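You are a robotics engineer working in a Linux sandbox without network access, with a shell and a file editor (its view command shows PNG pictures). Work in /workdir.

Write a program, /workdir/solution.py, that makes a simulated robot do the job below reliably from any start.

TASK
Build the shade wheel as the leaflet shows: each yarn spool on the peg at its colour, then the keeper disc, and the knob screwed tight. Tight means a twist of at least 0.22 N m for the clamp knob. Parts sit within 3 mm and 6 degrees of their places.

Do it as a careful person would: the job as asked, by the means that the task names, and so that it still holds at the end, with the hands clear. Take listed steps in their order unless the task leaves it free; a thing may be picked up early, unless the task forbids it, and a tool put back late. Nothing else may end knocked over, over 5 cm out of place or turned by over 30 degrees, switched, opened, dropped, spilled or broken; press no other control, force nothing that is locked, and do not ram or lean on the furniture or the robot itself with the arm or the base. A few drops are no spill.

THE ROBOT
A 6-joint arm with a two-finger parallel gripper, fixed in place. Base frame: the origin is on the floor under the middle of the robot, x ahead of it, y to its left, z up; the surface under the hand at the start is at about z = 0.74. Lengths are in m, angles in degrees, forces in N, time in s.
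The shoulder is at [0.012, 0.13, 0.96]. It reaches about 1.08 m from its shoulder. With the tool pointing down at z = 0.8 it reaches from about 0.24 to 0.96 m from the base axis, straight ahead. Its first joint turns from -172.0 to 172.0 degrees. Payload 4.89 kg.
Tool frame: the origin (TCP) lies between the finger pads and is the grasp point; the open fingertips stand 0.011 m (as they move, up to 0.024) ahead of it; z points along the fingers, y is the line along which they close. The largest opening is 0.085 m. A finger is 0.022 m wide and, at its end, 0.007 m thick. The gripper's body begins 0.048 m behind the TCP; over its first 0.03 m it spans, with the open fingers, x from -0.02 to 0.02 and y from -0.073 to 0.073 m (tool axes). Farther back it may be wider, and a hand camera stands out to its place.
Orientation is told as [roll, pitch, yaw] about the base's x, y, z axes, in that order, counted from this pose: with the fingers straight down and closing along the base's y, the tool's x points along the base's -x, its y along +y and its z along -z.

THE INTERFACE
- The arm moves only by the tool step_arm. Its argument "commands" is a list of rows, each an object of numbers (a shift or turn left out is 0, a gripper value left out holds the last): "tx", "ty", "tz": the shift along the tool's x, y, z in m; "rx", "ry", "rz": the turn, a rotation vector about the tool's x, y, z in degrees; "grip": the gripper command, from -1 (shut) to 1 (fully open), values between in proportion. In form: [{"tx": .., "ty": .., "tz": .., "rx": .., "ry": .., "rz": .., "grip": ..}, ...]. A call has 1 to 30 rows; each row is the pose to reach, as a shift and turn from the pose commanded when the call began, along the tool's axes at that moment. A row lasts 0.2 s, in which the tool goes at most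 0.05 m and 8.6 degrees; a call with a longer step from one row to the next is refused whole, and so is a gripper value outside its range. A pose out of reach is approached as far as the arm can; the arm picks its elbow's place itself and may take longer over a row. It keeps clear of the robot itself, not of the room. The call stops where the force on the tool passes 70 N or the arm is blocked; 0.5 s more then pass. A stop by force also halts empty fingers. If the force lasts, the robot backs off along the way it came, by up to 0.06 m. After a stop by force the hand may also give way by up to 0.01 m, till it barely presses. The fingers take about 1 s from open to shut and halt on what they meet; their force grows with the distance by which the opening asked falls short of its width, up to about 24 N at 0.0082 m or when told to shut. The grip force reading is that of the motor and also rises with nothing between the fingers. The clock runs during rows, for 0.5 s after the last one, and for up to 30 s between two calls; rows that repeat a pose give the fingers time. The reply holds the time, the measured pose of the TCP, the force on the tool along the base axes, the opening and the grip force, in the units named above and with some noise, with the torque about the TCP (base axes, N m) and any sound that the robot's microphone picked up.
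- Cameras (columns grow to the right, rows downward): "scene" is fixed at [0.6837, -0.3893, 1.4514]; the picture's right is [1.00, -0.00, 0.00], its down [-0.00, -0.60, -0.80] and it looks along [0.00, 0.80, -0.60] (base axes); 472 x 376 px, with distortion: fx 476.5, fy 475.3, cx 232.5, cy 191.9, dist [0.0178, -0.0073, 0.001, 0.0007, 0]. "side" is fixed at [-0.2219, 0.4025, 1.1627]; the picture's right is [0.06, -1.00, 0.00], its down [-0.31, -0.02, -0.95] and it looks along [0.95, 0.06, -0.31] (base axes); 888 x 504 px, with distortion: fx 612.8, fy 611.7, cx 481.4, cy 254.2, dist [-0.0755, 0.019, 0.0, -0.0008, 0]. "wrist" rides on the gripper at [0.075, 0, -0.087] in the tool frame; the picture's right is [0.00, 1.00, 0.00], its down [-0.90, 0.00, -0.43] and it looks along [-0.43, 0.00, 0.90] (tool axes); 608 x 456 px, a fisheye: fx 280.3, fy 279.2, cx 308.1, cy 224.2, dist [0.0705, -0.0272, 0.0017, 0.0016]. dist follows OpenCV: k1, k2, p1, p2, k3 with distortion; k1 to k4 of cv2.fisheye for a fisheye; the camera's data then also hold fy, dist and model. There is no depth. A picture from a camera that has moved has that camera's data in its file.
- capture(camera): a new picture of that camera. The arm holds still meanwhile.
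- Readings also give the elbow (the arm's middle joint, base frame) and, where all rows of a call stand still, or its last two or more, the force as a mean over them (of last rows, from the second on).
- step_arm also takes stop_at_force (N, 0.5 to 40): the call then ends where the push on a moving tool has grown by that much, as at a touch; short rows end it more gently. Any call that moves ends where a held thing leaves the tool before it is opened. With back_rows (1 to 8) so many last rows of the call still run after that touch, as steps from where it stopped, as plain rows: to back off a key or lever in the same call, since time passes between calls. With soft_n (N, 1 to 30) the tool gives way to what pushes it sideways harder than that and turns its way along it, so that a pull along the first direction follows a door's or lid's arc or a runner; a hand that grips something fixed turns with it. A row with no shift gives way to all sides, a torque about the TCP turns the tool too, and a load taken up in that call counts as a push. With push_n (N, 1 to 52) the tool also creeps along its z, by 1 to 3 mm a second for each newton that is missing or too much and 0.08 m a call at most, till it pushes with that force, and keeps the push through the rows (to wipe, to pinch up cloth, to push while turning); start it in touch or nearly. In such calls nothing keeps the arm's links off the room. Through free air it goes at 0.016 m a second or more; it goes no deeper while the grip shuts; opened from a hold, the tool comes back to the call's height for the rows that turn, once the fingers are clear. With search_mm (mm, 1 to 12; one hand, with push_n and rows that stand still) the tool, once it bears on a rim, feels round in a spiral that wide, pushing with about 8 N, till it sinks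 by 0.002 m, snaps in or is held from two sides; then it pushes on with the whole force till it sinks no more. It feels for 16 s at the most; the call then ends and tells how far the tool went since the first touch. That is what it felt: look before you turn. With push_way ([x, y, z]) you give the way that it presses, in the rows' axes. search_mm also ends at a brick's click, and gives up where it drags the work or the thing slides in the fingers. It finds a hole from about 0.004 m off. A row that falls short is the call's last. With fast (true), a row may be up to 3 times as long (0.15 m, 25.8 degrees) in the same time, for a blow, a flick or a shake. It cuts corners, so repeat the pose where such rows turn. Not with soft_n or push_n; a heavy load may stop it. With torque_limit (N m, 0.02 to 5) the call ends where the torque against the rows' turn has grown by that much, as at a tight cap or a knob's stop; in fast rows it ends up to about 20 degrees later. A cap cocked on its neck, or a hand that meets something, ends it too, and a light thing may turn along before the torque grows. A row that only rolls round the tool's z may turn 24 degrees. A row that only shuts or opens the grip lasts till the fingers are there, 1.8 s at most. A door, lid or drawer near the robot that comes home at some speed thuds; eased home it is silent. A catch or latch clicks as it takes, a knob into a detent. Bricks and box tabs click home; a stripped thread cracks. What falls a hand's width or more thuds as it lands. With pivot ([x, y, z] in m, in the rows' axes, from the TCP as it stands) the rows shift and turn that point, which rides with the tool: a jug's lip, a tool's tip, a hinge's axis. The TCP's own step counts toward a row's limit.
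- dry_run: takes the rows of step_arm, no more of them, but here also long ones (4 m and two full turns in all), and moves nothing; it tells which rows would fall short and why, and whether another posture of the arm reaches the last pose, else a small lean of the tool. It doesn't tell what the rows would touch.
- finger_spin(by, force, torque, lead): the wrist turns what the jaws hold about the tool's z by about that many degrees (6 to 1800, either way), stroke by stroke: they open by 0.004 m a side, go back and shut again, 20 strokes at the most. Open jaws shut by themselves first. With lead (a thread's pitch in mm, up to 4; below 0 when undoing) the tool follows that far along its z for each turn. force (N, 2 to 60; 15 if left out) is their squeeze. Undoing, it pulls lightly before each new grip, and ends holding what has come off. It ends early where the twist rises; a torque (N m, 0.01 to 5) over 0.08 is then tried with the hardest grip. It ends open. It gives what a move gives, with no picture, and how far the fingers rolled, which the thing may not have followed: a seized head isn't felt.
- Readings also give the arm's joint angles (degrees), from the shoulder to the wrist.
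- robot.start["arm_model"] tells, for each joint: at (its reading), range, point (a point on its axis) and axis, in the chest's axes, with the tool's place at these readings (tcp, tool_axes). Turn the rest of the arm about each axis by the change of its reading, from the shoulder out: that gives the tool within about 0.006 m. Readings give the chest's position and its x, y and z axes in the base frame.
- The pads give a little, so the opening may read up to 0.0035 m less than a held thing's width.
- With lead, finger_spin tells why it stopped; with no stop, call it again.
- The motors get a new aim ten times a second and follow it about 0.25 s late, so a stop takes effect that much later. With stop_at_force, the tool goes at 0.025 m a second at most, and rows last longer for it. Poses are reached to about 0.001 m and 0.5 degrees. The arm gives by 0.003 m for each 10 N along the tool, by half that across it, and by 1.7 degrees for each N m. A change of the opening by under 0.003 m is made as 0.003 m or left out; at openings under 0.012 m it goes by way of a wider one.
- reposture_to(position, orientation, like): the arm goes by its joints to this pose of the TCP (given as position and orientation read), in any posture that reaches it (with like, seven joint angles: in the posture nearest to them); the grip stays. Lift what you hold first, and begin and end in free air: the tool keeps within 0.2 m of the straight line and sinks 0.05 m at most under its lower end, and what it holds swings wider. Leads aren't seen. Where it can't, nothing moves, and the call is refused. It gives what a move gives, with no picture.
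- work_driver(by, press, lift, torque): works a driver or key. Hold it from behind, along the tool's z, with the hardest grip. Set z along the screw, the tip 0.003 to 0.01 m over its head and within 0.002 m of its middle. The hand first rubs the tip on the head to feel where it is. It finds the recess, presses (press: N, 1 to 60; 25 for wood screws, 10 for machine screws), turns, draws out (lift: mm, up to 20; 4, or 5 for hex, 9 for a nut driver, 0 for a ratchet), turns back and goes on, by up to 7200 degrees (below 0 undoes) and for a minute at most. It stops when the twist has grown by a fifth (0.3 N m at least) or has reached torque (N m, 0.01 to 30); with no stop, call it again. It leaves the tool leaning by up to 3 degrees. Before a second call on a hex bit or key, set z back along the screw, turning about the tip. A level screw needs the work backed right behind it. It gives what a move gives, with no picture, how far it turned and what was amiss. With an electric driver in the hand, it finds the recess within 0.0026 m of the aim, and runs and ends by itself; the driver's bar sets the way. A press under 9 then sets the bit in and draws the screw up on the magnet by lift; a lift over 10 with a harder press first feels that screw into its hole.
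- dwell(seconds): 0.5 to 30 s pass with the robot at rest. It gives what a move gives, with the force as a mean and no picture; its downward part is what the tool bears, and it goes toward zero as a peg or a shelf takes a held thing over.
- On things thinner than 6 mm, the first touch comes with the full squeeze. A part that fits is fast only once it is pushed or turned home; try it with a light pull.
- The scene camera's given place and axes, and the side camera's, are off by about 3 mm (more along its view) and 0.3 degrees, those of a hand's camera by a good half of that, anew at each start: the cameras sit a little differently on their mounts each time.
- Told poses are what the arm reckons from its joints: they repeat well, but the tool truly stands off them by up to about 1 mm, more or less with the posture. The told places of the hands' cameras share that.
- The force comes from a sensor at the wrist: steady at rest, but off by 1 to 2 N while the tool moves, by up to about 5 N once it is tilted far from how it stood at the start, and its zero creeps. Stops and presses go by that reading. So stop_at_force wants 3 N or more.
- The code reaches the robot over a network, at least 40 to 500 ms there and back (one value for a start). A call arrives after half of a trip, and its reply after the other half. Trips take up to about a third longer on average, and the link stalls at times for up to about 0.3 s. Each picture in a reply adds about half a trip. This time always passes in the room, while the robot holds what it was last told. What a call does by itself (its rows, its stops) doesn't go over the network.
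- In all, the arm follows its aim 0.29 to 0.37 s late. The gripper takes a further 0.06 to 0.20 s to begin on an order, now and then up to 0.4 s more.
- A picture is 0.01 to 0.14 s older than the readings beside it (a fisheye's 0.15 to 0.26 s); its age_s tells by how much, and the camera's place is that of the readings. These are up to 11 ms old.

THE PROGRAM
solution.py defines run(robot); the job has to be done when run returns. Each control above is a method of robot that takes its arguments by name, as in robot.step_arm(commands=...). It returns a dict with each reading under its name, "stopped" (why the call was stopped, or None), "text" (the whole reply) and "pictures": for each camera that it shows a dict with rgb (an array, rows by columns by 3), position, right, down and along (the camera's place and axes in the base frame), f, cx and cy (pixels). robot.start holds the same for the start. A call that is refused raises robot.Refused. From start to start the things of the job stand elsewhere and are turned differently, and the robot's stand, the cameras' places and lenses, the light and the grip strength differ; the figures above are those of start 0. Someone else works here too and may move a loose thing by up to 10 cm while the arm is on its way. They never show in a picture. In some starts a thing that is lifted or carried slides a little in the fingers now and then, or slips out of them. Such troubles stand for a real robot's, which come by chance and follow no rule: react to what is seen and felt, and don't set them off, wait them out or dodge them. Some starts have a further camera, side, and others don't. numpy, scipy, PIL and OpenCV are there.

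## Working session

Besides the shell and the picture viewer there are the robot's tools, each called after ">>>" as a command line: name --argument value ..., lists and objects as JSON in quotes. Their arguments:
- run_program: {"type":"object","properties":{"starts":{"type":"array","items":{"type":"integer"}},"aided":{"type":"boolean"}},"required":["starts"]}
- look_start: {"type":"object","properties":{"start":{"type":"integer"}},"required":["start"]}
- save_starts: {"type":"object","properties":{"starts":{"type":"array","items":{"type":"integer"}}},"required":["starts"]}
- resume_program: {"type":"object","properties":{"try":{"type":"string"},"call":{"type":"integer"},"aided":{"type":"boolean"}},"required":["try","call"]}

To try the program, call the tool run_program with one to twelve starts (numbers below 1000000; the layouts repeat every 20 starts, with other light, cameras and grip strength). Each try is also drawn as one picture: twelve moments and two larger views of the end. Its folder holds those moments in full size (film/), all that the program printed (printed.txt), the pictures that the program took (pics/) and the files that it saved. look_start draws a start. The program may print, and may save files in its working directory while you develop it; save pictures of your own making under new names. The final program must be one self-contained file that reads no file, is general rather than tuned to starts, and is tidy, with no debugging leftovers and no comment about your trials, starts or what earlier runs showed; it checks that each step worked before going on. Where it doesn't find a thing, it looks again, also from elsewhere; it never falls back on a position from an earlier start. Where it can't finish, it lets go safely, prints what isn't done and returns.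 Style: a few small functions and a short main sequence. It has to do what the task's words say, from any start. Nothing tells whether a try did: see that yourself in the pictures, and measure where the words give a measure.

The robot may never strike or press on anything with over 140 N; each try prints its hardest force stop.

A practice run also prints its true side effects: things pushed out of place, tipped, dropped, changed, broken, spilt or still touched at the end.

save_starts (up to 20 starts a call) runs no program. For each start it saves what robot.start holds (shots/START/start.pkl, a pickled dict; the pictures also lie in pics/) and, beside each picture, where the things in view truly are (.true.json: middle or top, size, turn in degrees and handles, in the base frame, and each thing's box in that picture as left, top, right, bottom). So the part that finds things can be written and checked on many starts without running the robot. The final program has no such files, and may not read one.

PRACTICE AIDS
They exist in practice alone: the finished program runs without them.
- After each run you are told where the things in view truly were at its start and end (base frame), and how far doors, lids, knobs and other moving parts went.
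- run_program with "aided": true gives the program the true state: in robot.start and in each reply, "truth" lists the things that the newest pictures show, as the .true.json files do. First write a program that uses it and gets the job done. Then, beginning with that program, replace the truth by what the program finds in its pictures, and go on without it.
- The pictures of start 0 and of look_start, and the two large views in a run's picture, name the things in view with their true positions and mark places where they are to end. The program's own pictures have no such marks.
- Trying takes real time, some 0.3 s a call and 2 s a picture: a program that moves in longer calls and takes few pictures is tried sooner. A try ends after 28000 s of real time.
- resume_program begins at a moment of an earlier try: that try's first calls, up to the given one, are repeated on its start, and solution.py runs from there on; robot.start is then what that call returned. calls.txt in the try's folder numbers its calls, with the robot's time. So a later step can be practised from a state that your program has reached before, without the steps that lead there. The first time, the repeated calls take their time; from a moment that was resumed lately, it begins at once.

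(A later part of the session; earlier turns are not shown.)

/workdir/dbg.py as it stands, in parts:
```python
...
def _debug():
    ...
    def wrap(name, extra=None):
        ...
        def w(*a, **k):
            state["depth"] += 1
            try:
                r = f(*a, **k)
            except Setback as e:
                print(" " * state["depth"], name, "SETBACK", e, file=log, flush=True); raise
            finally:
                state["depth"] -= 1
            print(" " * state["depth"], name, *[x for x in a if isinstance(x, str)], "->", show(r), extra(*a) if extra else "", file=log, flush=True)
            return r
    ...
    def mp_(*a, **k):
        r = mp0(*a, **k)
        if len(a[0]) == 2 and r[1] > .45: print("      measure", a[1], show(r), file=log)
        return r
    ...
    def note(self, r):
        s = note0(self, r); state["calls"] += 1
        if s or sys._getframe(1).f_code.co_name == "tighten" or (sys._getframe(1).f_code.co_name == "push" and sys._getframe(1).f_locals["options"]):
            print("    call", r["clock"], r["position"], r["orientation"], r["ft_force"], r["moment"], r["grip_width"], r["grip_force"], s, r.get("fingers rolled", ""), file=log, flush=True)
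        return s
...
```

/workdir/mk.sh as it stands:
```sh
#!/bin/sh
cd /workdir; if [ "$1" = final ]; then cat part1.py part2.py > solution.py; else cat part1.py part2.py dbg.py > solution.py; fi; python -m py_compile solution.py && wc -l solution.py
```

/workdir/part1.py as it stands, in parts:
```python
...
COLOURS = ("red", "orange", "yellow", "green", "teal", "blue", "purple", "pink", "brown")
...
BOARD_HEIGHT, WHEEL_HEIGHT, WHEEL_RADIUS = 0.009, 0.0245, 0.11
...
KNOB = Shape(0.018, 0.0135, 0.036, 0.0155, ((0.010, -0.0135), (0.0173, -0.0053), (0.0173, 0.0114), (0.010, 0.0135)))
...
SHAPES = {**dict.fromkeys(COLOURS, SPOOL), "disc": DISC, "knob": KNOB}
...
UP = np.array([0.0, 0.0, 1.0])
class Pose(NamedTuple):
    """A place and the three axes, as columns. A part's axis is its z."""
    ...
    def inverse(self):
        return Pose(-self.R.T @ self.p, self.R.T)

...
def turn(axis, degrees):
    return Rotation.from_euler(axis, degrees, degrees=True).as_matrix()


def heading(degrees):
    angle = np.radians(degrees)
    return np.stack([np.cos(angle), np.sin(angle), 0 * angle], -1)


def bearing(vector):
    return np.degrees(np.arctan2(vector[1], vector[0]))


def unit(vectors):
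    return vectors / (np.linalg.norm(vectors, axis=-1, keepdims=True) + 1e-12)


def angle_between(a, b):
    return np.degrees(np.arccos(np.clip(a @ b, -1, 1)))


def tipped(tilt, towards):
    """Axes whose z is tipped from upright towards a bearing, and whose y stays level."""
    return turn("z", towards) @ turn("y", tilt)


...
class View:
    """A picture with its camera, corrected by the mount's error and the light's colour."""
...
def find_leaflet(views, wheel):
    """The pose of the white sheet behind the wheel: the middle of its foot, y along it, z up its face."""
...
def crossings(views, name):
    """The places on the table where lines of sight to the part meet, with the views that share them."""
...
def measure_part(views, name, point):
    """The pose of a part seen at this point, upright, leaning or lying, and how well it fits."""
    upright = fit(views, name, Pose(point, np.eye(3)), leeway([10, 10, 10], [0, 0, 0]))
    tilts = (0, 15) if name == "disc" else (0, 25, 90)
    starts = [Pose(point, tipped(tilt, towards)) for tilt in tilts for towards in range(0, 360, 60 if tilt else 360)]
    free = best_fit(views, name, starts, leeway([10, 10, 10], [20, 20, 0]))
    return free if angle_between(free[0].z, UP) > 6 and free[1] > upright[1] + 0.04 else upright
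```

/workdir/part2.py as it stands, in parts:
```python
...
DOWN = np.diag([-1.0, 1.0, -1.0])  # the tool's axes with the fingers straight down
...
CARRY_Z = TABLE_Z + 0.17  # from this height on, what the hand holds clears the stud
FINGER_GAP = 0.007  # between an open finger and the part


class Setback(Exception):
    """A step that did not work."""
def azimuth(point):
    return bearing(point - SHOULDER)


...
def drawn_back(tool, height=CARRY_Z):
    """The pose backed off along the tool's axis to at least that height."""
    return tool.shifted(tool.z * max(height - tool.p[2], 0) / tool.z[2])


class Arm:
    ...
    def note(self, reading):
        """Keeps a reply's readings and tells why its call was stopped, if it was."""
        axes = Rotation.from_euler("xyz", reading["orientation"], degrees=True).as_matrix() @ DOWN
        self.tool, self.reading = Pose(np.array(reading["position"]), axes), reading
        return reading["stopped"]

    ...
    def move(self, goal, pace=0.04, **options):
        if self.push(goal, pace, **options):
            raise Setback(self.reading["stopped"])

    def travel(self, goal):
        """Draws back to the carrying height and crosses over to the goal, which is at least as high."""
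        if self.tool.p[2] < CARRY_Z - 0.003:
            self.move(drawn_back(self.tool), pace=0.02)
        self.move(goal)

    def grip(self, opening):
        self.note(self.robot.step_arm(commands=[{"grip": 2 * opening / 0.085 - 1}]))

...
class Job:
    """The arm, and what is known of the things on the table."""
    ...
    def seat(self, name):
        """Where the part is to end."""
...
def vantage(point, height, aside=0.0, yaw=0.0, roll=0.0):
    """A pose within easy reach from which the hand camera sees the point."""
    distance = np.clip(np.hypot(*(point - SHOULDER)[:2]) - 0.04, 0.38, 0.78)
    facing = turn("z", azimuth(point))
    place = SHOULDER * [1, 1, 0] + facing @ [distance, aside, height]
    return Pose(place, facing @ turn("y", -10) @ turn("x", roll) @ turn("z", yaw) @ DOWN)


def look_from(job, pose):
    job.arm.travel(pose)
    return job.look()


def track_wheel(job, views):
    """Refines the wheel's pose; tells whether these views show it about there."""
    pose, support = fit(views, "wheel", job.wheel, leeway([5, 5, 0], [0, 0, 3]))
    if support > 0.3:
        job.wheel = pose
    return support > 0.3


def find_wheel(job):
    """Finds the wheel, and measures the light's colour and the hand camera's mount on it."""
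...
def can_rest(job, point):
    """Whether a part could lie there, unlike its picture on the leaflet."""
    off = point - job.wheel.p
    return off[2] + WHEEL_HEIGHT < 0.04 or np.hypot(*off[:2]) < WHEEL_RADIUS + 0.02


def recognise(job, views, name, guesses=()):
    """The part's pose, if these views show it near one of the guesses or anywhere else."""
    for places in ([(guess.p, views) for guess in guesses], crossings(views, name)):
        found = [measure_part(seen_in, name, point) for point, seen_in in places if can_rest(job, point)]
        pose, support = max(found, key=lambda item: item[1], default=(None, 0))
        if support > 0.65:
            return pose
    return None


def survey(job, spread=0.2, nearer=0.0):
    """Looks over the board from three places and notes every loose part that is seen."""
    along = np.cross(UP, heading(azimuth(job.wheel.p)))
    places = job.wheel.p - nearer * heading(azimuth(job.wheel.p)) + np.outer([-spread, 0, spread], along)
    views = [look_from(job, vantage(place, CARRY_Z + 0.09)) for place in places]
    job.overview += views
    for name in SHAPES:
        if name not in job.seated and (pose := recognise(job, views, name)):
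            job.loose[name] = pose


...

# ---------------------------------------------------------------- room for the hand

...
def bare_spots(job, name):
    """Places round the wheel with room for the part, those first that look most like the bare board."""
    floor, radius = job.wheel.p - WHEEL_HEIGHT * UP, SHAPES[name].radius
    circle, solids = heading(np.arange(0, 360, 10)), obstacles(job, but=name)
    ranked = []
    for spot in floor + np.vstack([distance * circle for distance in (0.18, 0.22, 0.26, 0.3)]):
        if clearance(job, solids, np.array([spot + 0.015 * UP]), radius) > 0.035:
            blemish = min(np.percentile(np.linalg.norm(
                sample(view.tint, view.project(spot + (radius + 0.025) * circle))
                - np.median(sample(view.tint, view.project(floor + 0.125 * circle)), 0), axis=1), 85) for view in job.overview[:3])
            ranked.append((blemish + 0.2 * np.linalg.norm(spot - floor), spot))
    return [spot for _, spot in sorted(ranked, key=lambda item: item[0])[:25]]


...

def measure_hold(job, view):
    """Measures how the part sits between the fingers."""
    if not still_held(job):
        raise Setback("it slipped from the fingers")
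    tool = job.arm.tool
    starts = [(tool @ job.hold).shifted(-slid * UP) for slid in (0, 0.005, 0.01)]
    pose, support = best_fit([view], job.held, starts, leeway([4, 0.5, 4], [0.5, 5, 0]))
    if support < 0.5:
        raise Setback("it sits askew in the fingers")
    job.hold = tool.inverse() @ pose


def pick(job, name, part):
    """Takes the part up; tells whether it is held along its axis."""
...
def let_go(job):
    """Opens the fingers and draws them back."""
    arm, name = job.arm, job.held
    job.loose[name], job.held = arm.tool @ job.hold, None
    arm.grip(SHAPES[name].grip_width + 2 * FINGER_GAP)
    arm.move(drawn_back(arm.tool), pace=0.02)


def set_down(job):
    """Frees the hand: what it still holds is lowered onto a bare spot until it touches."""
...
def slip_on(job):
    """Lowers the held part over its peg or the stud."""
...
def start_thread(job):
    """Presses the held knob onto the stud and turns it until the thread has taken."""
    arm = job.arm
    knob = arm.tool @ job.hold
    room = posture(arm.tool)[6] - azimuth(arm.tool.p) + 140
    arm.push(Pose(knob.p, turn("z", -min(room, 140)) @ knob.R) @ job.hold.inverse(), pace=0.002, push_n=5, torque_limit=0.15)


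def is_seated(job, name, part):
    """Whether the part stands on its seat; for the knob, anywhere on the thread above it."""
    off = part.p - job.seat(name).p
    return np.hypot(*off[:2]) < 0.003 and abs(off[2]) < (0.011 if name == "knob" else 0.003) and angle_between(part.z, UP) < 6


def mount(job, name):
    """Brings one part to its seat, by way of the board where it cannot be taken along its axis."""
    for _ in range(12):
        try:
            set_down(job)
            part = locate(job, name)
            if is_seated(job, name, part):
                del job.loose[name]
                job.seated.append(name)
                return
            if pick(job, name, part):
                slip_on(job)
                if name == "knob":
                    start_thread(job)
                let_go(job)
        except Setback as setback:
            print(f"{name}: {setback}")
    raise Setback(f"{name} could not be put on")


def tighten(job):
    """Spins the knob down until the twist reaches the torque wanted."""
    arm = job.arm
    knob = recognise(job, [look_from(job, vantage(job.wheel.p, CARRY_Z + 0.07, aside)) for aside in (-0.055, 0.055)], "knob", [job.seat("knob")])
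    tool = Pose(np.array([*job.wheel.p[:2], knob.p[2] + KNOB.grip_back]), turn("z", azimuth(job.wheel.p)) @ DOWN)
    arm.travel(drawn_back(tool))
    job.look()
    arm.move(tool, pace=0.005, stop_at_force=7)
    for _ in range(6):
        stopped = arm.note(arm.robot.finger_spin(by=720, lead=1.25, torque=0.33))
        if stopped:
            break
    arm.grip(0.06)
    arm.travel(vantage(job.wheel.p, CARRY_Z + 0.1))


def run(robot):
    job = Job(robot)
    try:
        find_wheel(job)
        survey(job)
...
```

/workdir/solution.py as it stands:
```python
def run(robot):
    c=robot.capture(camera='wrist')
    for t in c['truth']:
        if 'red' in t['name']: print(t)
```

View /workdir/v/a.png

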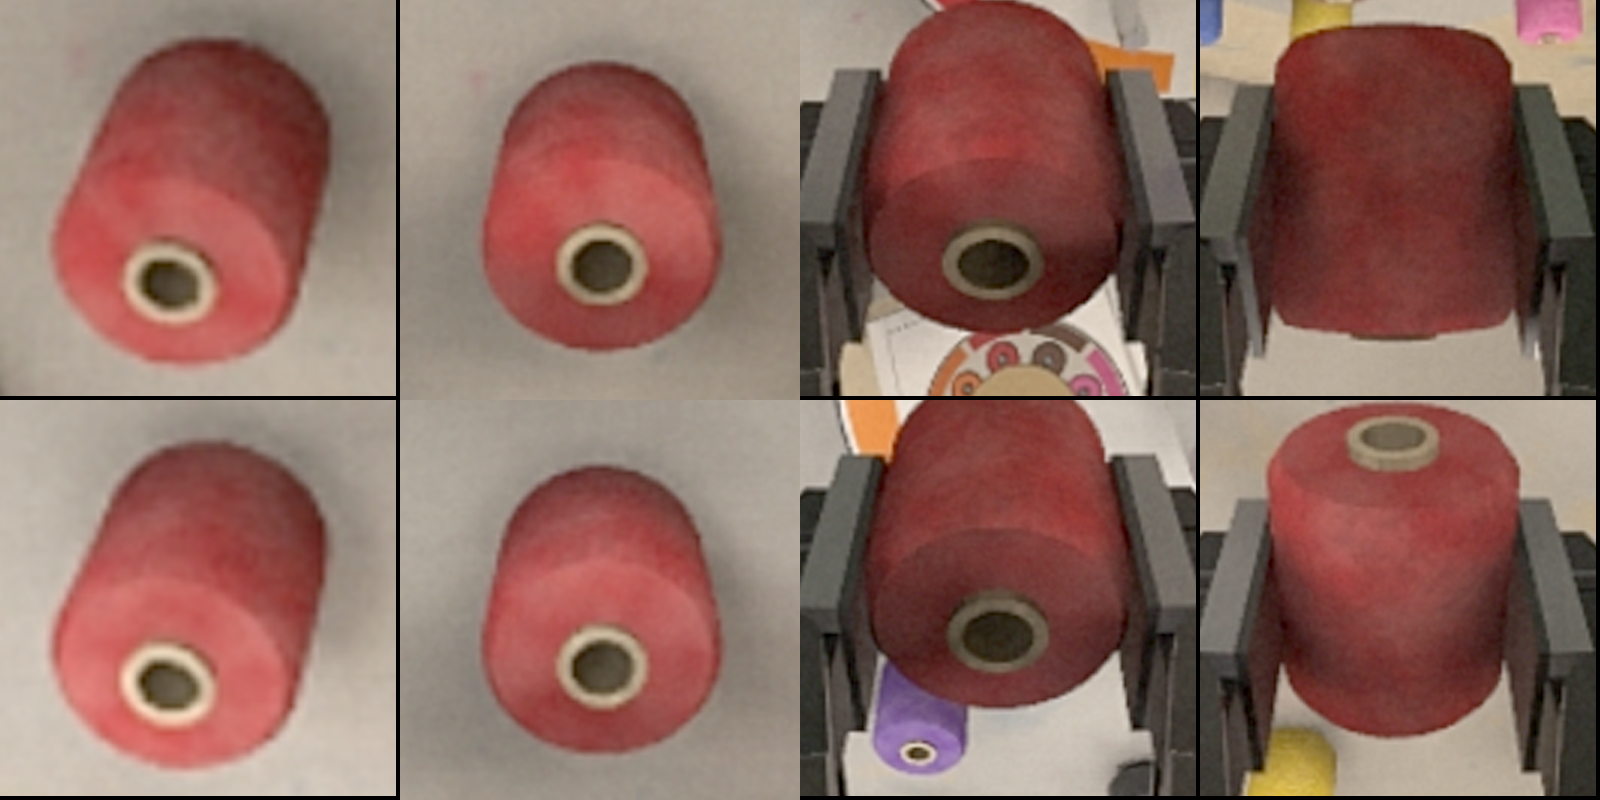

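```bash
cd /workdir && python - <<'E'
s=open('part2.py').read()
a=s.index('def recognise('); b=s.index('# ---------------------------------------------------------------- room')
s=s[:a]+'''def recognise(job, views, name):
    """The part's pose, if these views show it where it last was or anywhere else."""
    last = job.loose.get(name)
    for places in ([(last.p, views)] if last else [], crossings(views, name)):
        found = [measure_part(seen_in, name, point) for point, seen_in in places if can_rest(job, point)]
        pose, support = max(found, key=lambda item: item[1], default=(None, 0))
        if support > 0.65:
            # A spool's ends look alike. One that lies is taken to have toppled away from the wheel.
            top = 2 * UP + (last.z if last else unit(pose.p - job.wheel.p))
            axis = -pose.z if name in COLOURS and pose.z @ top < 0 else pose.z
            return Pose(pose.p, tipped(angle_between(axis, UP), bearing(axis)))
    return None


def note_parts(job, views):
    """Notes the loose parts that these views show, and returns them."""
    seen = {name: pose for name in SHAPES if name not in job.seated and (pose := recognise(job, views, name))}
    job.loose.update(seen)
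    return seen


def survey(job, spread=0.2, nearer=0.11):
    """Looks over the board from three places."""
    outward = heading(azimuth(job.wheel.p))
    places = job.wheel.p - nearer * outward + np.outer([-spread, 0, spread], np.cross(UP, outward))
    views = [look_from(job, vantage(place, CARRY_Z + 0.12)) for place in places]
    note_parts(job, views)
    return views


def locate(job, name):
    """Measures the part from two places close by. If it is not there, searches ever more widely."""
    for search in (None, (0.2, 0.11), (0.42, 0.08), (0.1, -0.02), (0.25, 0.3)):
        if search:
            survey(job, *search)
        if name in job.loose:
            place = job.loose[name].p
            views = [look_from(job, vantage(place, max(CARRY_Z, place[2] + 0.125), aside)) for aside in (-0.055, 0.055)]
            if np.hypot(*(place - job.wheel.p)[:2]) < WHEEL_RADIUS:
                track_wheel(job, views)
            if name in note_parts(job, views):
                return job.loose[name]
            del job.loose[name]
    raise Setback("it is not to be seen")


'''+s[b:]
s=s.replace("job.overview[:3]","job.overview")
s=s.replace('''def measure_hold(job, view):
    """Measures how the part sits between the fingers."""''','''def measure_hold(job, view):
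    """Measures how the part sits between the fingers; tells whether the view shows that clearly."""''')
s=s.replace('''    if support < 0.5:
        raise Setback("it sits askew in the fingers")
    job.hold = tool.inverse() @ pose
''','''    if support > 0.5:
        job.hold = tool.inverse() @ pose
    return support > 0.5
''')
s=s.replace('''        measure_hold(job, view)
        if not track''','''        if not measure_hold(job, view):
            raise Setback("it sits askew in the fingers")
        if not track''')
a=s.index('def mount(')
s=s[:a]+'''def mount(job, name):
    """Brings one part to its seat, by way of the board where it cannot be taken along its axis."""
    setbacks = 0
    for _ in range(14):
        try:
            set_down(job)
            part = locate(job, name)
            if is_seated(job, name, part):
                return
            if pick(job, name, part):
                slip_on(job)
                if name == "knob":
                    start_thread(job)
                let_go(job)
        except Setback as setback:
            print(f"{name}: {setback}")
            setbacks += 1
            if setbacks > 6:
                break
    raise Setback(f"the {name} part could not be put on")


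def spin_down(job):
    """Spins the knob down the stud; tells whether the twist rose to the torque wanted."""
    arm = job.arm
    tool = Pose(np.append(job.wheel.p[:2], job.loose["knob"].p[2] + KNOB.grip_back), turn("z", azimuth(job.wheel.p)) @ DOWN)
    arm.grip(KNOB.grip_width + 2 * FINGER_GAP)
    look_from(job, drawn_back(tool))
    arm.move(tool, pace=0.005, stop_at_force=7)
    for _ in range(4):
        if arm.note(arm.robot.finger_spin(by=720, lead=THREAD_PITCH, torque=TORQUE)):
            break
    tight = "torque asked for" in (arm.reading["stopped"] or "")
    arm.grip(0.06)
    return tight


def tighten(job):
    """Screws the knob tight, and sees that it has come down on the disc."""
    for _ in range(3):
        tight = spin_down(job)
        if np.linalg.norm(locate(job, "knob").p - job.seat("knob").p) < 0.003 and tight:
            return
    raise Setback("the knob did not come tight on the disc")


def withdraw(job):
    """Sets down what the hand may still hold, and lifts the hand clear."""
    try:
        set_down(job)
        job.arm.travel(vantage(job.arm.tool.p, CARRY_Z + 0.1))
    except (Setback, job.arm.robot.Refused) as setback:
        print("The hand is not clear:", setback)


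def run(robot):
    job = Job(robot)
    try:
        find_wheel(job)
        job.leaflet = find_leaflet([View(robot.start["pictures"]["scene"])], job.wheel)
        job.overview = survey(job)
        for name in SHAPES:
            mount(job, name)
            if name == "knob":
                tighten(job)
            del job.loose[name]
            job.seated.append(name)
        print("The shade wheel is built and its knob is tight.")
    except (Setback, robot.Refused) as setback:
        print(f"Stopped: {setback}. Not done:", ", ".join(name for name in SHAPES if name not in job.seated))
    withdraw(job)
'''
s=s.replace('''FINGER_GAP = 0.007  # between an open finger and the part
''','''FINGER_GAP = 0.007  # between an open finger and the part
THREAD_PITCH, TORQUE = 1.25, 0.33  # mm, and N m: half as much again as counts as tight
''')
open('part2.py','w').write(s)
s=open('dbg.py').read()
s=s.replace('''f_code.co_name == "tighten"''','''f_code.co_name == "spin_down"''').replace('''if len(a[0]) == 2 and r[1] > .45:''','''if a[1] == state.get("name") and r[1] > .45:''')
s=s.replace('''            state["depth"] += 1
''','''            state["depth"] += 1
            if name == "mount": state["name"] = a[1]
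''')
s=s.replace('''r["grip_force"], s, r.get''','''r["grip_force"], "TOUCH" if s and "changed by as much" in s else s, r.get''')
open('dbg.py','w').write(s)
E
./mk.sh
```

```text
909 solution.py
```

>>> run_program --starts '[0,4,5,6,7,10,12,14,17,18]'

```text
start 0: the program ran to its end; ended at 824 s after 421 calls; force stops 0; side effects: none; picture: runs/011_start0/film.png
truly, at the start (base frame, m): wheel base middle [0.697, 0.436, 0.803], turned -45.0 degrees; red yarn spool middle [0.416, 0.462, 0.771], turned 166.0 degrees; orange yarn spool middle [0.807, 0.122, 0.771], turned 145.0 degrees; yellow yarn spool middle [0.527, 0.702, 0.771], turned 0.0 degrees; green yarn spool middle [0.67, 0.199, 0.771], turned -90.0 degrees; teal yarn spool middle [0.34, 0.5, 0.767], turned 60.0 degrees; blue yarn spool middle [0.605, 0.612, 0.771], turned 135.0 degrees; purple yarn spool middle [0.812, 0.327, 0.771], turned 57.0 degrees; pink yarn spool middle [0.418, 0.607, 0.771], turned -12.0 degrees; brown yarn spool middle [0.536, 0.505, 0.771], turned -103.0 degrees; keeper disc middle [0.94, 0.225, 0.76], turned -47.0 degrees; clamp knob middle [0.887, 0.387, 0.762], turned 108.0 degrees; yarn board middle [0.676, 0.414, 0.744], turned -45.0 degrees
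truly, at the end (base frame, m): wheel base middle [0.697, 0.435, 0.803], turned -45.0 degrees; red yarn spool middle [0.647, 0.386, 0.795], turned 99.0 degrees; orange yarn spool middle [0.69, 0.366, 0.795], turned 104.0 degrees; yellow yarn spool middle [0.738, 0.378, 0.795], turned -47.0 degrees; green yarn spool middle [0.765, 0.418, 0.795], turned -60.0 degrees; teal yarn spool middle [0.761, 0.464, 0.795], turned 80.0 degrees; blue yarn spool middle [0.727, 0.498, 0.795], turned -153.0 degrees; purple yarn spool middle [0.679, 0.503, 0.795], turned 50.0 degrees; pink yarn spool middle [0.639, 0.475, 0.795], turned -48.0 degrees; brown yarn spool middle [0.628, 0.429, 0.795], turned -58.0 degrees; keeper disc middle [0.697, 0.435, 0.83], turned -22.0 degrees; clamp knob middle [0.697, 0.435, 0.855], turned 91.0 degrees; yarn board middle [0.676, 0.414, 0.744], turned -45.0 degrees; shade wheel leaflet middle [0.866, 0.604, 0.873], turned -45.0 degrees
brown: it has moved
The shade wheel is built and its knob is tight.

start 4: the program ran to its end; ended at 798 s after 399 calls; force stops 0; side effects: none; picture: runs/011_start4/film.png
truly, at the start (base frame, m): wheel base middle [0.662, 0.471, 0.803], turned -45.0 degrees; red yarn spool middle [0.403, 0.482, 0.771], turned 102.0 degrees; orange yarn spool middle [0.819, 0.188, 0.771], turned 43.0 degrees; yellow yarn spool middle [0.478, 0.776, 0.771], turned 69.0 degrees; green yarn spool middle [0.638, 0.233, 0.771], turned -21.0 degrees; teal yarn spool middle [0.356, 0.526, 0.771], turned 66.0 degrees; blue yarn spool middle [0.539, 0.649, 0.771], turned -172.0 degrees; purple yarn spool middle [0.768, 0.322, 0.771], turned 135.0 degrees; pink yarn spool middle [0.436, 0.633, 0.771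], turned 52.0 degrees; brown yarn spool middle [0.506, 0.584, 0.771], turned 135.0 degrees; keeper disc middle [0.888, 0.273, 0.76], turned 135.0 degrees; clamp knob middle [0.849, 0.417, 0.762], turned -96.0 degrees
truly, at the end (base frame, m): wheel base middle [0.662, 0.471, 0.803], turned -45.0 degrees; red yarn spool middle [0.612, 0.421, 0.795], turned 43.0 degrees; orange yarn spool middle [0.655, 0.401, 0.795], turned -5.0 degrees; yellow yarn spool middle [0.702, 0.413, 0.795], turned 16.0 degrees; green yarn spool middle [0.729, 0.452, 0.795], turned 0.0 degrees; teal yarn spool middle [0.726, 0.5, 0.795], turned 100.0 degrees; blue yarn spool middle [0.691, 0.534, 0.795], turned -103.0 degrees; purple yarn spool middle [0.643, 0.539, 0.795], turned 91.0 degrees; pink yarn spool middle [0.604, 0.511, 0.795], turned 13.0 degrees; brown yarn spool middle [0.592, 0.465, 0.795], turned 180.0 degrees; keeper disc middle [0.662, 0.471, 0.83], turned 147.0 degrees; clamp knob middle [0.662, 0.471, 0.855], turned -103.0 degrees; yarn board middle [0.641, 0.45, 0.744], turned -45.0 degrees; shade wheel leaflet middle [0.831, 0.64, 0.873], turned -45.0 degrees
red: it has moved
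The shade wheel is built and its knob is tight.

start 5: the program ran to its end; ended at 891 s after 418 calls; force stops 0; side effects: none; picture: runs/011_start5/film.png
truly, at the start (base frame, m): wheel base middle [0.627, 0.436, 0.803], turned -45.0 degrees; red yarn spool middle [0.357, 0.445, 0.771], turned -78.0 degrees; orange yarn spool middle [0.651, 0.112, 0.766], turned -26.0 degrees; yellow yarn spool middle [0.444, 0.709, 0.771], turned -68.0 degrees; green yarn spool middle [0.495, 0.233, 0.762], turned -87.0 degrees; teal yarn spool middle [0.257, 0.567, 0.771], turned 98.0 degrees; blue yarn spool middle [0.525, 0.646, 0.771], turned -99.0 degrees; purple yarn spool middle [0.721, 0.252, 0.771], turned -175.0 degrees; pink yarn spool middle [0.385, 0.597, 0.771], turned 45.0 degrees; brown yarn spool middle [0.481, 0.501, 0.771], turned 83.0 degrees; keeper disc middle [0.874, 0.229, 0.76], turned -60.0 degrees; clamp knob middle [0.787, 0.388, 0.762], turned -127.0 degrees
truly, at the end (base frame, m): wheel base middle [0.626, 0.436, 0.803], turned -45.0 degrees; red yarn spool middle [0.577, 0.386, 0.795], turned -151.0 degrees; orange yarn spool middle [0.62, 0.366, 0.795], turned -66.0 degrees; yellow yarn spool middle [0.666, 0.379, 0.795], turned -130.0 degrees; green yarn spool middle [0.694, 0.418, 0.795], turned -69.0 degrees; teal yarn spool middle [0.69, 0.465, 0.795], turned 112.0 degrees; blue yarn spool middle [0.657, 0.499, 0.795], turned -27.0 degrees; purple yarn spool middle [0.608, 0.504, 0.795], turned 152.0 degrees; pink yarn spool middle [0.569, 0.475, 0.795], turned 11.0 degrees; brown yarn spool middle [0.556, 0.429, 0.795], turned 164.0 degrees; keeper disc middle [0.627, 0.436, 0.83], turned -33.0 degrees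; clamp knob middle [0.626, 0.436, 0.855], turned -138.0 degrees; yarn board middle [0.605, 0.414, 0.744], turned -45.0 degrees; shade wheel leaflet middle [0.798, 0.609, 0.873], turned -46.0 degrees
yellow: stopped in row 6: the held thing left the tool; the commanded pose is now the measured one
disc: stopped in row 5: the held thing left the tool; the commanded pose is now the measured one
The shade wheel is built and its knob is tight.

start 6: the program ran to its end; ended at 333 s after 202 calls; force stops 0; side effects: none; picture: runs/011_start6/film.png
truly, at the start (base frame, m): wheel base middle [0.591, 0.471, 0.803], turned -45.0 degrees; red yarn spool middle [0.346, 0.54, 0.771], turned 6.0 degrees; orange yarn spool middle [0.61, 0.081, 0.762], turned 15.0 degrees; yellow yarn spool middle [0.535, 0.769, 0.757], turned -53.0 degrees; green yarn spool middle [0.518, 0.293, 0.771], turned -168.0 degrees; teal yarn spool middle [0.308, 0.584, 0.771], turned 135.0 degrees; blue yarn spool middle [0.529, 0.649, 0.771], turned -146.0 degrees; purple yarn spool middle [0.686, 0.315, 0.771], turned -146.0 degrees; pink yarn spool middle [0.351, 0.663, 0.771], turned 75.0 degrees; brown yarn spool middle [0.433, 0.551, 0.771], turned -137.0 degrees; keeper disc middle [0.817, 0.273, 0.76], turned 135.0 degrees; clamp knob middle [0.725, 0.389, 0.762], turned -48.0 degrees; tie-dyed t-shirt middle [0.163, 0.795, 0.772], its own corners (two of the hem, then the upper outer ends) [[0.104, 0.848, 0.741], [0.161, 0.802, 0.741], [0.128, 0.691, 0.741], [0.179, 0.888, 0.741]], the middle of its top edge [0.206, 0.719, 0.745], 21% lying open
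truly, at the end (base frame, m): wheel base middle [0.591, 0.471, 0.803], turned -45.0 degrees; red yarn spool middle [0.541, 0.422, 0.795], turned -116.0 degrees; orange yarn spool middle [0.585, 0.402, 0.795], turned -29.0 degrees; yellow yarn spool middle [0.535, 0.769, 0.757], turned -53.0 degrees; green yarn spool middle [0.518, 0.293, 0.771], turned -168.0 degrees; teal yarn spool middle [0.308, 0.584, 0.771], turned 135.0 degrees; blue yarn spool middle [0.529, 0.649, 0.771], turned -146.0 degrees; purple yarn spool middle [0.686, 0.315, 0.771], turned -146.0 degrees; pink yarn spool middle [0.351, 0.663, 0.771], turned 75.0 degrees; brown yarn spool middle [0.433, 0.551, 0.771], turned -137.0 degrees; keeper disc middle [0.817, 0.273, 0.76], turned 135.0 degrees; clamp knob middle [0.725, 0.389, 0.762], turned -48.0 degrees; yarn board middle [0.57, 0.45, 0.744], turned -45.0 degrees; tie-dyed t-shirt middle [0.163, 0.795, 0.772], its own corners (two of the hem, then the upper outer ends) [[0.104, 0.848, 0.741], [0.161, 0.802, 0.741], [0.128, 0.691, 0.741], [0.179, 0.888, 0.741]], the middle of its top edge [0.206, 0.719, 0.745], 21% lying open
yellow: there is no room to grasp it
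yellow: there is no room to grasp it
yellow: there is no room to grasp it
yellow: there is no room to grasp it
yellow: there is no room to grasp it
yellow: there is no room to grasp it
yellow: there is no room to grasp it
Stopped: the yellow part could not be put on. Not done: yellow, green, teal, blue, purple, pink, brown, disc, knob

start 7: the program ran to its end; ended at 972 s after 432 calls; force stops 0; side effects: none; picture: runs/011_start7/film.png
truly, at the start (base frame, m): wheel base middle [0.627, 0.436, 0.803], turned -45.0 degrees; red yarn spool middle [0.399, 0.536, 0.771], turned -115.0 degrees; orange yarn spool middle [0.736, 0.105, 0.771], turned 5.0 degrees; yellow yarn spool middle [0.488, 0.66, 0.771], turned 82.0 degrees; green yarn spool middle [0.54, 0.192, 0.757], turned -44.0 degrees; teal yarn spool middle [0.305, 0.513, 0.771], turned 4.0 degrees; blue yarn spool middle [0.538, 0.576, 0.771], turned 117.0 degrees; purple yarn spool middle [0.747, 0.308, 0.771], turned 111.0 degrees; pink yarn spool middle [0.377, 0.66, 0.771], turned -40.0 degrees; brown yarn spool middle [0.471, 0.549, 0.771], turned 135.0 degrees; keeper disc middle [0.853, 0.238, 0.76], turned 135.0 degrees; clamp knob middle [0.811, 0.336, 0.762], turned -42.0 degrees; tie-dyed t-shirt middle [0.198, 0.76, 0.772], its own corners (two of the hem, then the upper outer ends) [[0.139, 0.813, 0.741], [0.196, 0.767, 0.741], [0.163, 0.655, 0.741], [0.214, 0.853, 0.741]], the middle of its top edge [0.241, 0.684, 0.745], 21% lying open
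truly, at the end (base frame, m): wheel base middle [0.626, 0.435, 0.803], turned -45.0 degrees; red yarn spool middle [0.576, 0.386, 0.795], turned 174.0 degrees; orange yarn spool middle [0.62, 0.366, 0.795], turned -37.0 degrees; yellow yarn spool middle [0.667, 0.378, 0.795], turned 31.0 degrees; green yarn spool middle [0.694, 0.417, 0.795], turned 158.0 degrees; teal yarn spool middle [0.69, 0.465, 0.795], turned 29.0 degrees; blue yarn spool middle [0.656, 0.498, 0.795], turned 177.0 degrees; purple yarn spool middle [0.608, 0.503, 0.795], turned 69.0 degrees; pink yarn spool middle [0.569, 0.475, 0.795], turned -81.0 degrees; brown yarn spool middle [0.556, 0.429, 0.795], turned 175.0 degrees; keeper disc middle [0.627, 0.435, 0.83], turned 148.0 degrees; clamp knob middle [0.626, 0.435, 0.855], turned -44.0 degrees; yarn board middle [0.605, 0.414, 0.744], turned -45.0 degrees; shade wheel leaflet middle [0.787, 0.623, 0.873], turned -45.0 degrees
The shade wheel is built and its knob is tight.

start 10: the program ran to its end; ended at 975 s after 484 calls; force stops 0; side effects: none; picture: runs/011_start10/film.png
truly, at the start (base frame, m): wheel base middle [0.52, 0.471, 0.803], turned -45.0 degrees; red yarn spool middle [0.194, 0.456, 0.762], turned -51.0 degrees; orange yarn spool middle [0.601, 0.204, 0.771], turned 89.0 degrees; yellow yarn spool middle [0.323, 0.739, 0.771], turned 163.0 degrees; green yarn spool middle [0.432, 0.228, 0.757], turned 134.0 degrees; teal yarn spool middle [0.151, 0.612, 0.771], turned 81.0 degrees; blue yarn spool middle [0.426, 0.672, 0.771], turned -172.0 degrees; purple yarn spool middle [0.612, 0.309, 0.771], turned 53.0 degrees; pink yarn spool middle [0.281, 0.672, 0.771], turned 75.0 degrees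; brown yarn spool middle [0.383, 0.554, 0.771], turned -121.0 degrees; keeper disc middle [0.762, 0.238, 0.76], turned 42.0 degrees; clamp knob middle [0.685, 0.419, 0.762], turned 132.0 degrees; yarn board middle [0.499, 0.45, 0.744], turned -45.0 degrees
truly, at the end (base frame, m): wheel base middle [0.52, 0.471, 0.803], turned -45.0 degrees; red yarn spool middle [0.472, 0.421, 0.795], turned -19.0 degrees; orange yarn spool middle [0.514, 0.402, 0.795], turned 31.0 degrees; yellow yarn spool middle [0.56, 0.414, 0.795], turned 109.0 degrees; green yarn spool middle [0.588, 0.453, 0.795], turned -34.0 degrees; teal yarn spool middle [0.584, 0.5, 0.795], turned 90.0 degrees; blue yarn spool middle [0.55, 0.535, 0.795], turned -112.0 degrees; purple yarn spool middle [0.502, 0.539, 0.795], turned 10.0 degrees; pink yarn spool middle [0.462, 0.512, 0.795], turned 26.0 degrees; brown yarn spool middle [0.45, 0.464, 0.795], turned -133.0 degrees; keeper disc middle [0.52, 0.471, 0.83], turned 68.0 degrees; clamp knob middle [0.52, 0.471, 0.855], turned 132.0 degrees; yarn board middle [0.499, 0.45, 0.744], turned -45.0 degrees; shade wheel leaflet middle [0.689, 0.64, 0.873], turned -45.0 degrees
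green: the fingers missed it
The shade wheel is built and its knob is tight.

start 12: the program ran to its end; ended at 302 s after 202 calls; force stops 0; side effects: none; picture: runs/011_start12/film.png
truly, at the start (base frame, m): wheel base middle [0.614, 0.418, 0.803], turned -135.0 degrees; red yarn spool middle [0.4, 0.512, 0.771], turned -44.0 degrees; orange yarn spool middle [0.756, 0.17, 0.771], turned -71.0 degrees; yellow yarn spool middle [0.556, 0.819, 0.757], turned 143.0 degrees; green yarn spool middle [0.655, 0.221, 0.771], turned 163.0 degrees; teal yarn spool middle [0.329, 0.629, 0.771], turned -6.0 degrees; blue yarn spool middle [0.59, 0.675, 0.771], turned -143.0 degrees; purple yarn spool middle [0.768, 0.322, 0.771], turned 135.0 degrees; pink yarn spool middle [0.384, 0.668, 0.771], turned -88.0 degrees; brown yarn spool middle [0.527, 0.583, 0.771], turned -103.0 degrees; keeper disc middle [0.876, 0.258, 0.76], turned -16.0 degrees; clamp knob middle [0.812, 0.38, 0.762], turned 80.0 degrees; tie-dyed t-shirt middle [0.234, 0.795, 0.772], its own corners (two of the hem, then the upper outer ends) [[0.174, 0.848, 0.741], [0.231, 0.802, 0.741], [0.199, 0.691, 0.741], [0.249, 0.888, 0.741]], the middle of its top edge [0.277, 0.719, 0.745], 21% lying open
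truly, at the end (base frame, m): wheel base middle [0.614, 0.418, 0.803], turned -135.0 degrees; red yarn spool middle [0.565, 0.467, 0.795], turned -89.0 degrees; orange yarn spool middle [0.545, 0.423, 0.795], turned -27.0 degrees; yellow yarn spool middle [0.556, 0.819, 0.757], turned 143.0 degrees; green yarn spool middle [0.655, 0.221, 0.771], turned 163.0 degrees; teal yarn spool middle [0.329, 0.629, 0.771], turned -6.0 degrees; blue yarn spool middle [0.59, 0.675, 0.771], turned -143.0 degrees; purple yarn spool middle [0.768, 0.322, 0.771], turned 135.0 degrees; pink yarn spool middle [0.384, 0.668, 0.771], turned -88.0 degrees; brown yarn spool middle [0.527, 0.583, 0.771], turned -103.0 degrees; keeper disc middle [0.876, 0.258, 0.76], turned -16.0 degrees; clamp knob middle [0.812, 0.38, 0.762], turned 80.0 degrees; yarn board middle [0.641, 0.45, 0.744], turned -45.0 degrees; tie-dyed t-shirt middle [0.234, 0.795, 0.772], its own corners (two of the hem, then the upper outer ends) [[0.174, 0.848, 0.741], [0.231, 0.802, 0.741], [0.199, 0.691, 0.741], [0.249, 0.888, 0.741]], the middle of its top edge [0.277, 0.719, 0.745], 21% lying open
yellow: there is no room to grasp it
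yellow: there is no room to grasp it
yellow: there is no room to grasp it
yellow: there is no room to grasp it
yellow: there is no room to grasp it
yellow: there is no room to grasp it
yellow: there is no room to grasp it
Stopped: the yellow part could not be put on. Not done: yellow, green, teal, blue, purple, pink, brown, disc, knob

start 14: the program ran to its end; ended at 743 s after 398 calls; force stops 0; side effects: none; picture: runs/011_start14/film.png
truly, at the start (base frame, m): wheel base middle [0.621, 0.412, 0.803], turned 44.0 degrees; red yarn spool middle [0.42, 0.421, 0.771], turned 111.0 degrees; orange yarn spool middle [0.723, 0.145, 0.771], turned -171.0 degrees; yellow yarn spool middle [0.515, 0.663, 0.771], turned 68.0 degrees; green yarn spool middle [0.658, 0.173, 0.771], turned 26.0 degrees; teal yarn spool middle [0.337, 0.46, 0.771], turned -15.0 degrees; blue yarn spool middle [0.59, 0.605, 0.771], turned 155.0 degrees; purple yarn spool middle [0.768, 0.252, 0.771], turned 135.0 degrees; pink yarn spool middle [0.475, 0.587, 0.771], turned -140.0 degrees; brown yarn spool middle [0.506, 0.513, 0.771], turned 135.0 degrees; keeper disc middle [0.911, 0.2, 0.76], turned -133.0 degrees; clamp knob middle [0.841, 0.363, 0.762], turned -41.0 degrees; tie-dyed t-shirt middle [0.234, 0.724, 0.772], its own corners (two of the hem, then the upper outer ends) [[0.174, 0.777, 0.741], [0.231, 0.732, 0.741], [0.199, 0.62, 0.741], [0.249, 0.817, 0.741]], the middle of its top edge [0.277, 0.649, 0.745], 21% lying open; yarn board middle [0.641, 0.379, 0.744], turned -45.0 degrees
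truly, at the end (base frame, m): wheel base middle [0.621, 0.411, 0.803], turned 44.0 degrees; red yarn spool middle [0.669, 0.361, 0.795], turned 79.0 degrees; orange yarn spool middle [0.69, 0.404, 0.795], turned -119.0 degrees; yellow yarn spool middle [0.679, 0.45, 0.795], turned 103.0 degrees; green yarn spool middle [0.64, 0.479, 0.795], turned -40.0 degrees; teal yarn spool middle [0.592, 0.476, 0.795], turned -80.0 degrees; blue yarn spool middle [0.557, 0.442, 0.795], turned 139.0 degrees; purple yarn spool middle [0.552, 0.394, 0.795], turned -171.0 degrees; pink yarn spool middle [0.579, 0.355, 0.795], turned -83.0 degrees; brown yarn spool middle [0.625, 0.341, 0.795], turned 162.0 degrees; keeper disc middle [0.621, 0.411, 0.83], turned -113.0 degrees; clamp knob middle [0.621, 0.411, 0.855], turned -53.0 degrees; yarn board middle [0.641, 0.379, 0.744], turned -45.0 degrees; shade wheel leaflet middle [0.831, 0.569, 0.873], turned -45.0 degrees
purple: it has moved
The shade wheel is built and its knob is tight.

start 17: the program ran to its end; ended at 917 s after 494 calls; force stops 0; side effects: none; picture: runs/011_start17/film.png
truly, at the start (base frame, m): wheel base middle [0.733, 0.4, 0.803], turned -45.0 degrees; red yarn spool middle [0.45, 0.433, 0.771], turned -171.0 degrees; orange yarn spool middle [0.799, 0.134, 0.771], turned -147.0 degrees; yellow yarn spool middle [0.578, 0.618, 0.771], turned -134.0 degrees; green yarn spool middle [0.682, 0.228, 0.771], turned -138.0 degrees; teal yarn spool middle [0.329, 0.469, 0.757], turned -42.0 degrees; blue yarn spool middle [0.646, 0.591, 0.771], turned 107.0 degrees; purple yarn spool middle [0.829, 0.283, 0.771], turned -36.0 degrees; pink yarn spool middle [0.47, 0.578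, 0.771], turned 118.0 degrees; brown yarn spool middle [0.601, 0.492, 0.771], turned 9.0 degrees; keeper disc middle [0.959, 0.202, 0.76], turned 135.0 degrees; clamp knob middle [0.935, 0.342, 0.762], turned -135.0 degrees; yarn board middle [0.711, 0.379, 0.744], turned -45.0 degrees
truly, at the end (base frame, m): wheel base middle [0.732, 0.4, 0.803], turned -45.0 degrees; red yarn spool middle [0.683, 0.35, 0.795], turned 121.0 degrees; orange yarn spool middle [0.726, 0.33, 0.795], turned 160.0 degrees; yellow yarn spool middle [0.773, 0.343, 0.795], turned -156.0 degrees; green yarn spool middle [0.8, 0.381, 0.795], turned -116.0 degrees; teal yarn spool middle [0.797, 0.43, 0.795], turned -133.0 degrees; blue yarn spool middle [0.762, 0.464, 0.795], turned 9.0 degrees; purple yarn spool middle [0.714, 0.468, 0.795], turned -28.0 degrees; pink yarn spool middle [0.676, 0.44, 0.795], turned 89.0 degrees; brown yarn spool middle [0.663, 0.394, 0.795], turned 103.0 degrees; keeper disc middle [0.732, 0.4, 0.83], turned 156.0 degrees; clamp knob middle [0.732, 0.4, 0.855], turned -138.0 degrees; yarn board middle [0.711, 0.379, 0.744], turned -45.0 degrees; shade wheel leaflet middle [0.903, 0.576, 0.873], turned -45.0 degrees
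purple: stopped in row 5: the held thing left the tool; the commanded pose is now the measured one
The shade wheel is built and its knob is tight.

start 18: the program ran to its end; ended at 1083 s after 467 calls; force stops 0; side effects: none; picture: runs/011_start18/film.png
truly, at the start (base frame, m): wheel base middle [0.672, 0.477, 0.803], turned -47.0 degrees; red yarn spool middle [0.328, 0.411, 0.762], turned -163.0 degrees; orange yarn spool middle [0.788, 0.175, 0.771], turned -156.0 degrees; yellow yarn spool middle [0.452, 0.766, 0.771], turned 30.0 degrees; green yarn spool middle [0.629, 0.169, 0.757], turned 141.0 degrees; teal yarn spool middle [0.293, 0.611, 0.771], turned -34.0 degrees; blue yarn spool middle [0.57, 0.648, 0.771], turned 135.0 degrees; purple yarn spool middle [0.768, 0.322, 0.771], turned 135.0 degrees; pink yarn spool middle [0.388, 0.699, 0.771], turned 16.0 degrees; brown yarn spool middle [0.458, 0.58, 0.771], turned 0.0 degrees; keeper disc middle [0.888, 0.273, 0.76], turned 135.0 degrees; clamp knob middle [0.837, 0.425, 0.762], turned 173.0 degrees
truly, at the end (base frame, m): wheel base middle [0.672, 0.477, 0.803], turned -47.0 degrees; red yarn spool middle [0.621, 0.429, 0.795], turned 125.0 degrees; orange yarn spool middle [0.664, 0.408, 0.795], turned 156.0 degrees; yellow yarn spool middle [0.71, 0.419, 0.795], turned -28.0 degrees; green yarn spool middle [0.739, 0.457, 0.795], turned -29.0 degrees; teal yarn spool middle [0.736, 0.505, 0.795], turned -18.0 degrees; blue yarn spool middle [0.704, 0.54, 0.795], turned -151.0 degrees; purple yarn spool middle [0.656, 0.546, 0.795], turned 91.0 degrees; pink yarn spool middle [0.616, 0.519, 0.795], turned -28.0 degrees; brown yarn spool middle [0.603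, 0.473, 0.795], turned 40.0 degrees; keeper disc middle [0.672, 0.478, 0.83], turned 145.0 degrees; clamp knob middle [0.672, 0.477, 0.855], turned 164.0 degrees; yarn board middle [0.641, 0.45, 0.744], turned -45.0 degrees; shade wheel leaflet middle [0.831, 0.64, 0.873], turned -45.0 degrees
The shade wheel is built and its knob is tight.
```

```bash
cd /workdir
for s in 6 12; do grep -E "find_leaflet|locate yellow" runs/011_start$s/debug.txt | head -2; done
for s in 0 4 5 7 10 14 17 18; do echo "== $s"; grep -E "torque|finger|slip" runs/011_start$s/debug.txt | grep -v slip_on | tail -1 | cut -c1-200; grep "locate knob" runs/011_start$s/debug.txt | tail -1;  done
echo; grep -B3 -A6 "SETBACK" runs/011_start5/debug.txt | cut -c1-190; grep -B4 -A4 "SETBACK" runs/011_start1[07]/debug.txt | cut -c15-200
```

```text
 find_leaflet -> P([695.6, 587.7, 743.7] t30.0@45 x@44.5) 
  locate yellow -> P([535.7, 770.0, 757.9] t89.0@38 x@-142.5) 
 find_leaflet -> P([770.6, 580.6, 742.9] t30.0@46 x@46.2) 
  locate yellow -> P([555.8, 817.3, 758.1] t89.0@53 x@-126.9) 
== 0
    call 812.8 [0.6962, 0.4348, 0.8737] [0.7, -0.4, 27.4] [0.0, -0.3, 0.4] [0.01, 0.02, -0.01] 0.052 0.0 the twist at the wrist rose to the torque asked for 599.0
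  locate knob -> P([695.9, 434.8, 854.5] t0.0@0 x@-159.5) 
== 4
    call 786.0 [0.6621, 0.4711, 0.8696] [-0.4, 0.0, 28.3] [0.0, -0.7, 0.0] [0.1, 0.01, -0.02] 0.0524 0.1 the twist at the wrist rose to the torque asked for 590.0
  locate knob -> P([661.2, 471.2, 855.0] t0.0@0 x@-150.6) 
== 5
    call 878.1 [0.6272, 0.4356, 0.8741] [0.4, 1.0, 26.0] [-1.1, -0.4, -1.6] [0.04, -0.12, 0.0] 0.0524 0.2 the twist at the wrist rose to the torque asked for 599.0
  locate knob -> P([626.8, 435.9, 855.8] t0.0@0 x@174.3) 
== 7
    call 958.3 [0.6264, 0.4347, 0.8745] [2.0, 0.1, 22.5] [-0.3, 0.0, -0.3] [-0.01, -0.05, 0.0] 0.0521 0.0 the twist at the wrist rose to the torque asked for 602.0
  locate knob -> P([626.2, 435.0, 854.9] t0.0@0 x@-117.6) 
== 10
    call 963.3 [0.5202, 0.4707, 0.8692] [0.9, 1.3, 33.3] [0.6, 1.1, -0.2] [-0.14, 0.07, 0.01] 0.0524 0.0 the twist at the wrist rose to the torque asked for 592.0
  locate knob -> P([520.5, 471.6, 854.6] t0.0@0 x@-129.5) 
== 14
    call 732.4 [0.6215, 0.4106, 0.8736] [1.4, -0.6, 17.8] [-0.1, 0.0, 0.1] [0.02, 0.01, 0.02] 0.0518 0.1 the twist at the wrist rose to the torque asked for 595.0
  locate knob -> P([621.7, 410.9, 854.7] t0.0@0 x@171.9) 
== 17
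    call 906.3 [0.7331, 0.401, 0.875] [-1.3, -0.4, 25.5] [0.3, 0.0, 0.6] [0.01, 0.06, -0.02] 0.0521 0.1 the twist at the wrist rose to the torque asked for 593.0
  locate knob -> P([732.6, 400.3, 854.5] t0.0@0 x@179.2) 
== 18
    call 1068.3 [0.6727, 0.4773, 0.8696] [0.7, 2.2, 19.5] [0.9, -0.4, -0.1] [0.08, 0.14, 0.0] 0.053 0.0 the twist at the wrist rose to the torque asked for 592.0
  locate knob -> P([671.8, 477.2, 855.2] t0.0@0 x@-98.9) 

    pregrasp [ 0.1 -0.1 -0.3] sup 0.95
    call 187.6 [0.4445, 0.7093, 0.7853] [0.1, 0.0, 63.0] [0.1, -0.8, -1.0] [0.12, 0.05, -0.01] 0.0501 0.0 None 
    call 191.1 [0.4445, 0.7096, 0.8808] [0.1, -0.1, 63.0] [-0.3, -1.1, -0.9] [0.16, -0.02, 0.0] 0.0 18.1 stopped in row 6: the held thing left the tool; the commanded pose is now the measure
   pick SETBACK stopped in row 6: the held thing left the tool; the commanded pose is now the measured one
      measure yellow (P([444.7, 710.0, 772.1] t0.0@32 x@-0.0), 0.959)
  locate yellow -> P([444.7, 710.0, 772.1] t0.0@0 x@32.1) 
    pregrasp [ 0.1 -0.2 -0.1] sup 0.96
    call 212.9 [0.4447, 0.7095, 0.786] [0.0, 0.1, 61.9] [-0.5, -1.6, -1.2] [0.22, -0.06, 0.01] 0.0497 0.0 None 
  pick yellow -> True 
   measure_hold -> True hold [ 0.   0.3 14.6] tilt [-0.2 -0.1] sup 0.76
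--
    pregrasp [-0.5 -0.   0.3] sup 0.91
    call 600.3 [0.8743, 0.2291, 0.7806] [-0.1, 0.1, 11.9] [-0.9, -1.4, -1.2] [0.18, -0.1, 0.01] 0.0464 0.0 None 
    call 603.8 [0.8743, 0.2292, 0.8705] [-0.1, 0.0, 12.4] [-0.7, -1.1, -0.3] [0.14, -0.07, 0.0] 0.0 16.0 stopped in row 5: the held thing left the tool; the commanded pose is now the measure
   pick SETBACK stopped in row 5: the held thing left the tool; the commanded pose is now the measured one
      measure disc (P([873.8, 229.0, 761.3] t0.0@35 x@-0.0), 0.939)
  locate disc -> P([873.8, 229.0, 761.3] t0.0@0 x@34.9) 
    pregrasp [-0.2 -0.1 -0. ] sup 0.91
    call 625.2 [0.8734, 0.2287, 0.7806] [-0.2, 0.0, 15.0] [-0.4, -1.4, -0.2] [0.21, -0.05, 0.02] 0.0464 0.0 None 
  pick disc -> True 
   measure_hold -> True hold [-0.2  0.4 19.5] tilt [ 0.4 -0.2] sup 0.77
10/debug.txt-      measure green (P([338.1, 470.7, 771.8] t0.0@152 x@0.0), 0.993)
10/debug.txt-  locate green -> P([338.1, 470.7, 771.8] t0.0@0 x@152.4) 
10/debug.txt-    pregrasp [0.3 0.1 0.4] sup 1.00
10/debug.txt-    call 377.4 [0.3381, 0.4708, 0.7855] [0.2, -0.1, 62.5] [0.1, 0.1, 0.6] [0.0, 0.0, 0.0] 0.05 0.1 None 
10/debug.txt:   pick SETBACK the fingers missed it
10/debug.txt-      measure green (P([384.6, 407.4, 771.5] t0.0@87 x@-0.0), 0.980)
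10/debug.txt-  locate green -> P([384.6, 407.4, 771.5] t0.0@0 x@87.3) 
10/debug.txt-    pregrasp [-0.4 -0.1  0.4] sup 1.00
10/debug.txt-    call 401.7 [0.3846, 0.4073, 0.785] [-0.1, -0.4, 47.1] [0.3, 0.2, 0.5] [-0.01, 0.04, 0.0] 0.0504 0.1 None 

17/debug.txt-  locate purple -> P([828.5, 282.9, 771.2] t0.0@0 x@58.1) 
17/debug.txt-    pregrasp [0.2 0.3 0.4] sup 0.96
17/debug.txt-    call 431.5 [0.8284, 0.2829, 0.7854] [0.1, 0.0, -31.7] [0.5, 0.3, 0.6] [-0.04, 0.07, 0.0] 0.0499 0.0 None 
17/debug.txt-    call 434.4 [0.8284, 0.2829, 0.8726] [0.2, 0.0, -31.7] [0.2, 0.2, -0.1] [-0.03, 0.03, -0.01] 0.0 19.5 stopped in row 5: the held thing left the tool; the commanded pose i
17/debug.txt:   pick SETBACK stopped in row 5: the held thing left the tool; the commanded pose is now the measured one
17/debug.txt-      measure purple (P([828.4, 282.8, 771.4] t0.0@-65 x@-0.0), 1.000)
17/debug.txt-  locate purple -> P([828.4, 282.8, 771.4] t0.0@0 x@-65.1) 
17/debug.txt-    pregrasp [ 0.  -0.   0.1] sup 0.99
17/debug.txt-    call 454.7 [0.8282, 0.2828, 0.7845] [0.2, 0.3, -35.0] [0.0, 0.4, 1.1] [-0.07, 0.01, 0.02] 0.0499 0.0 None 
```

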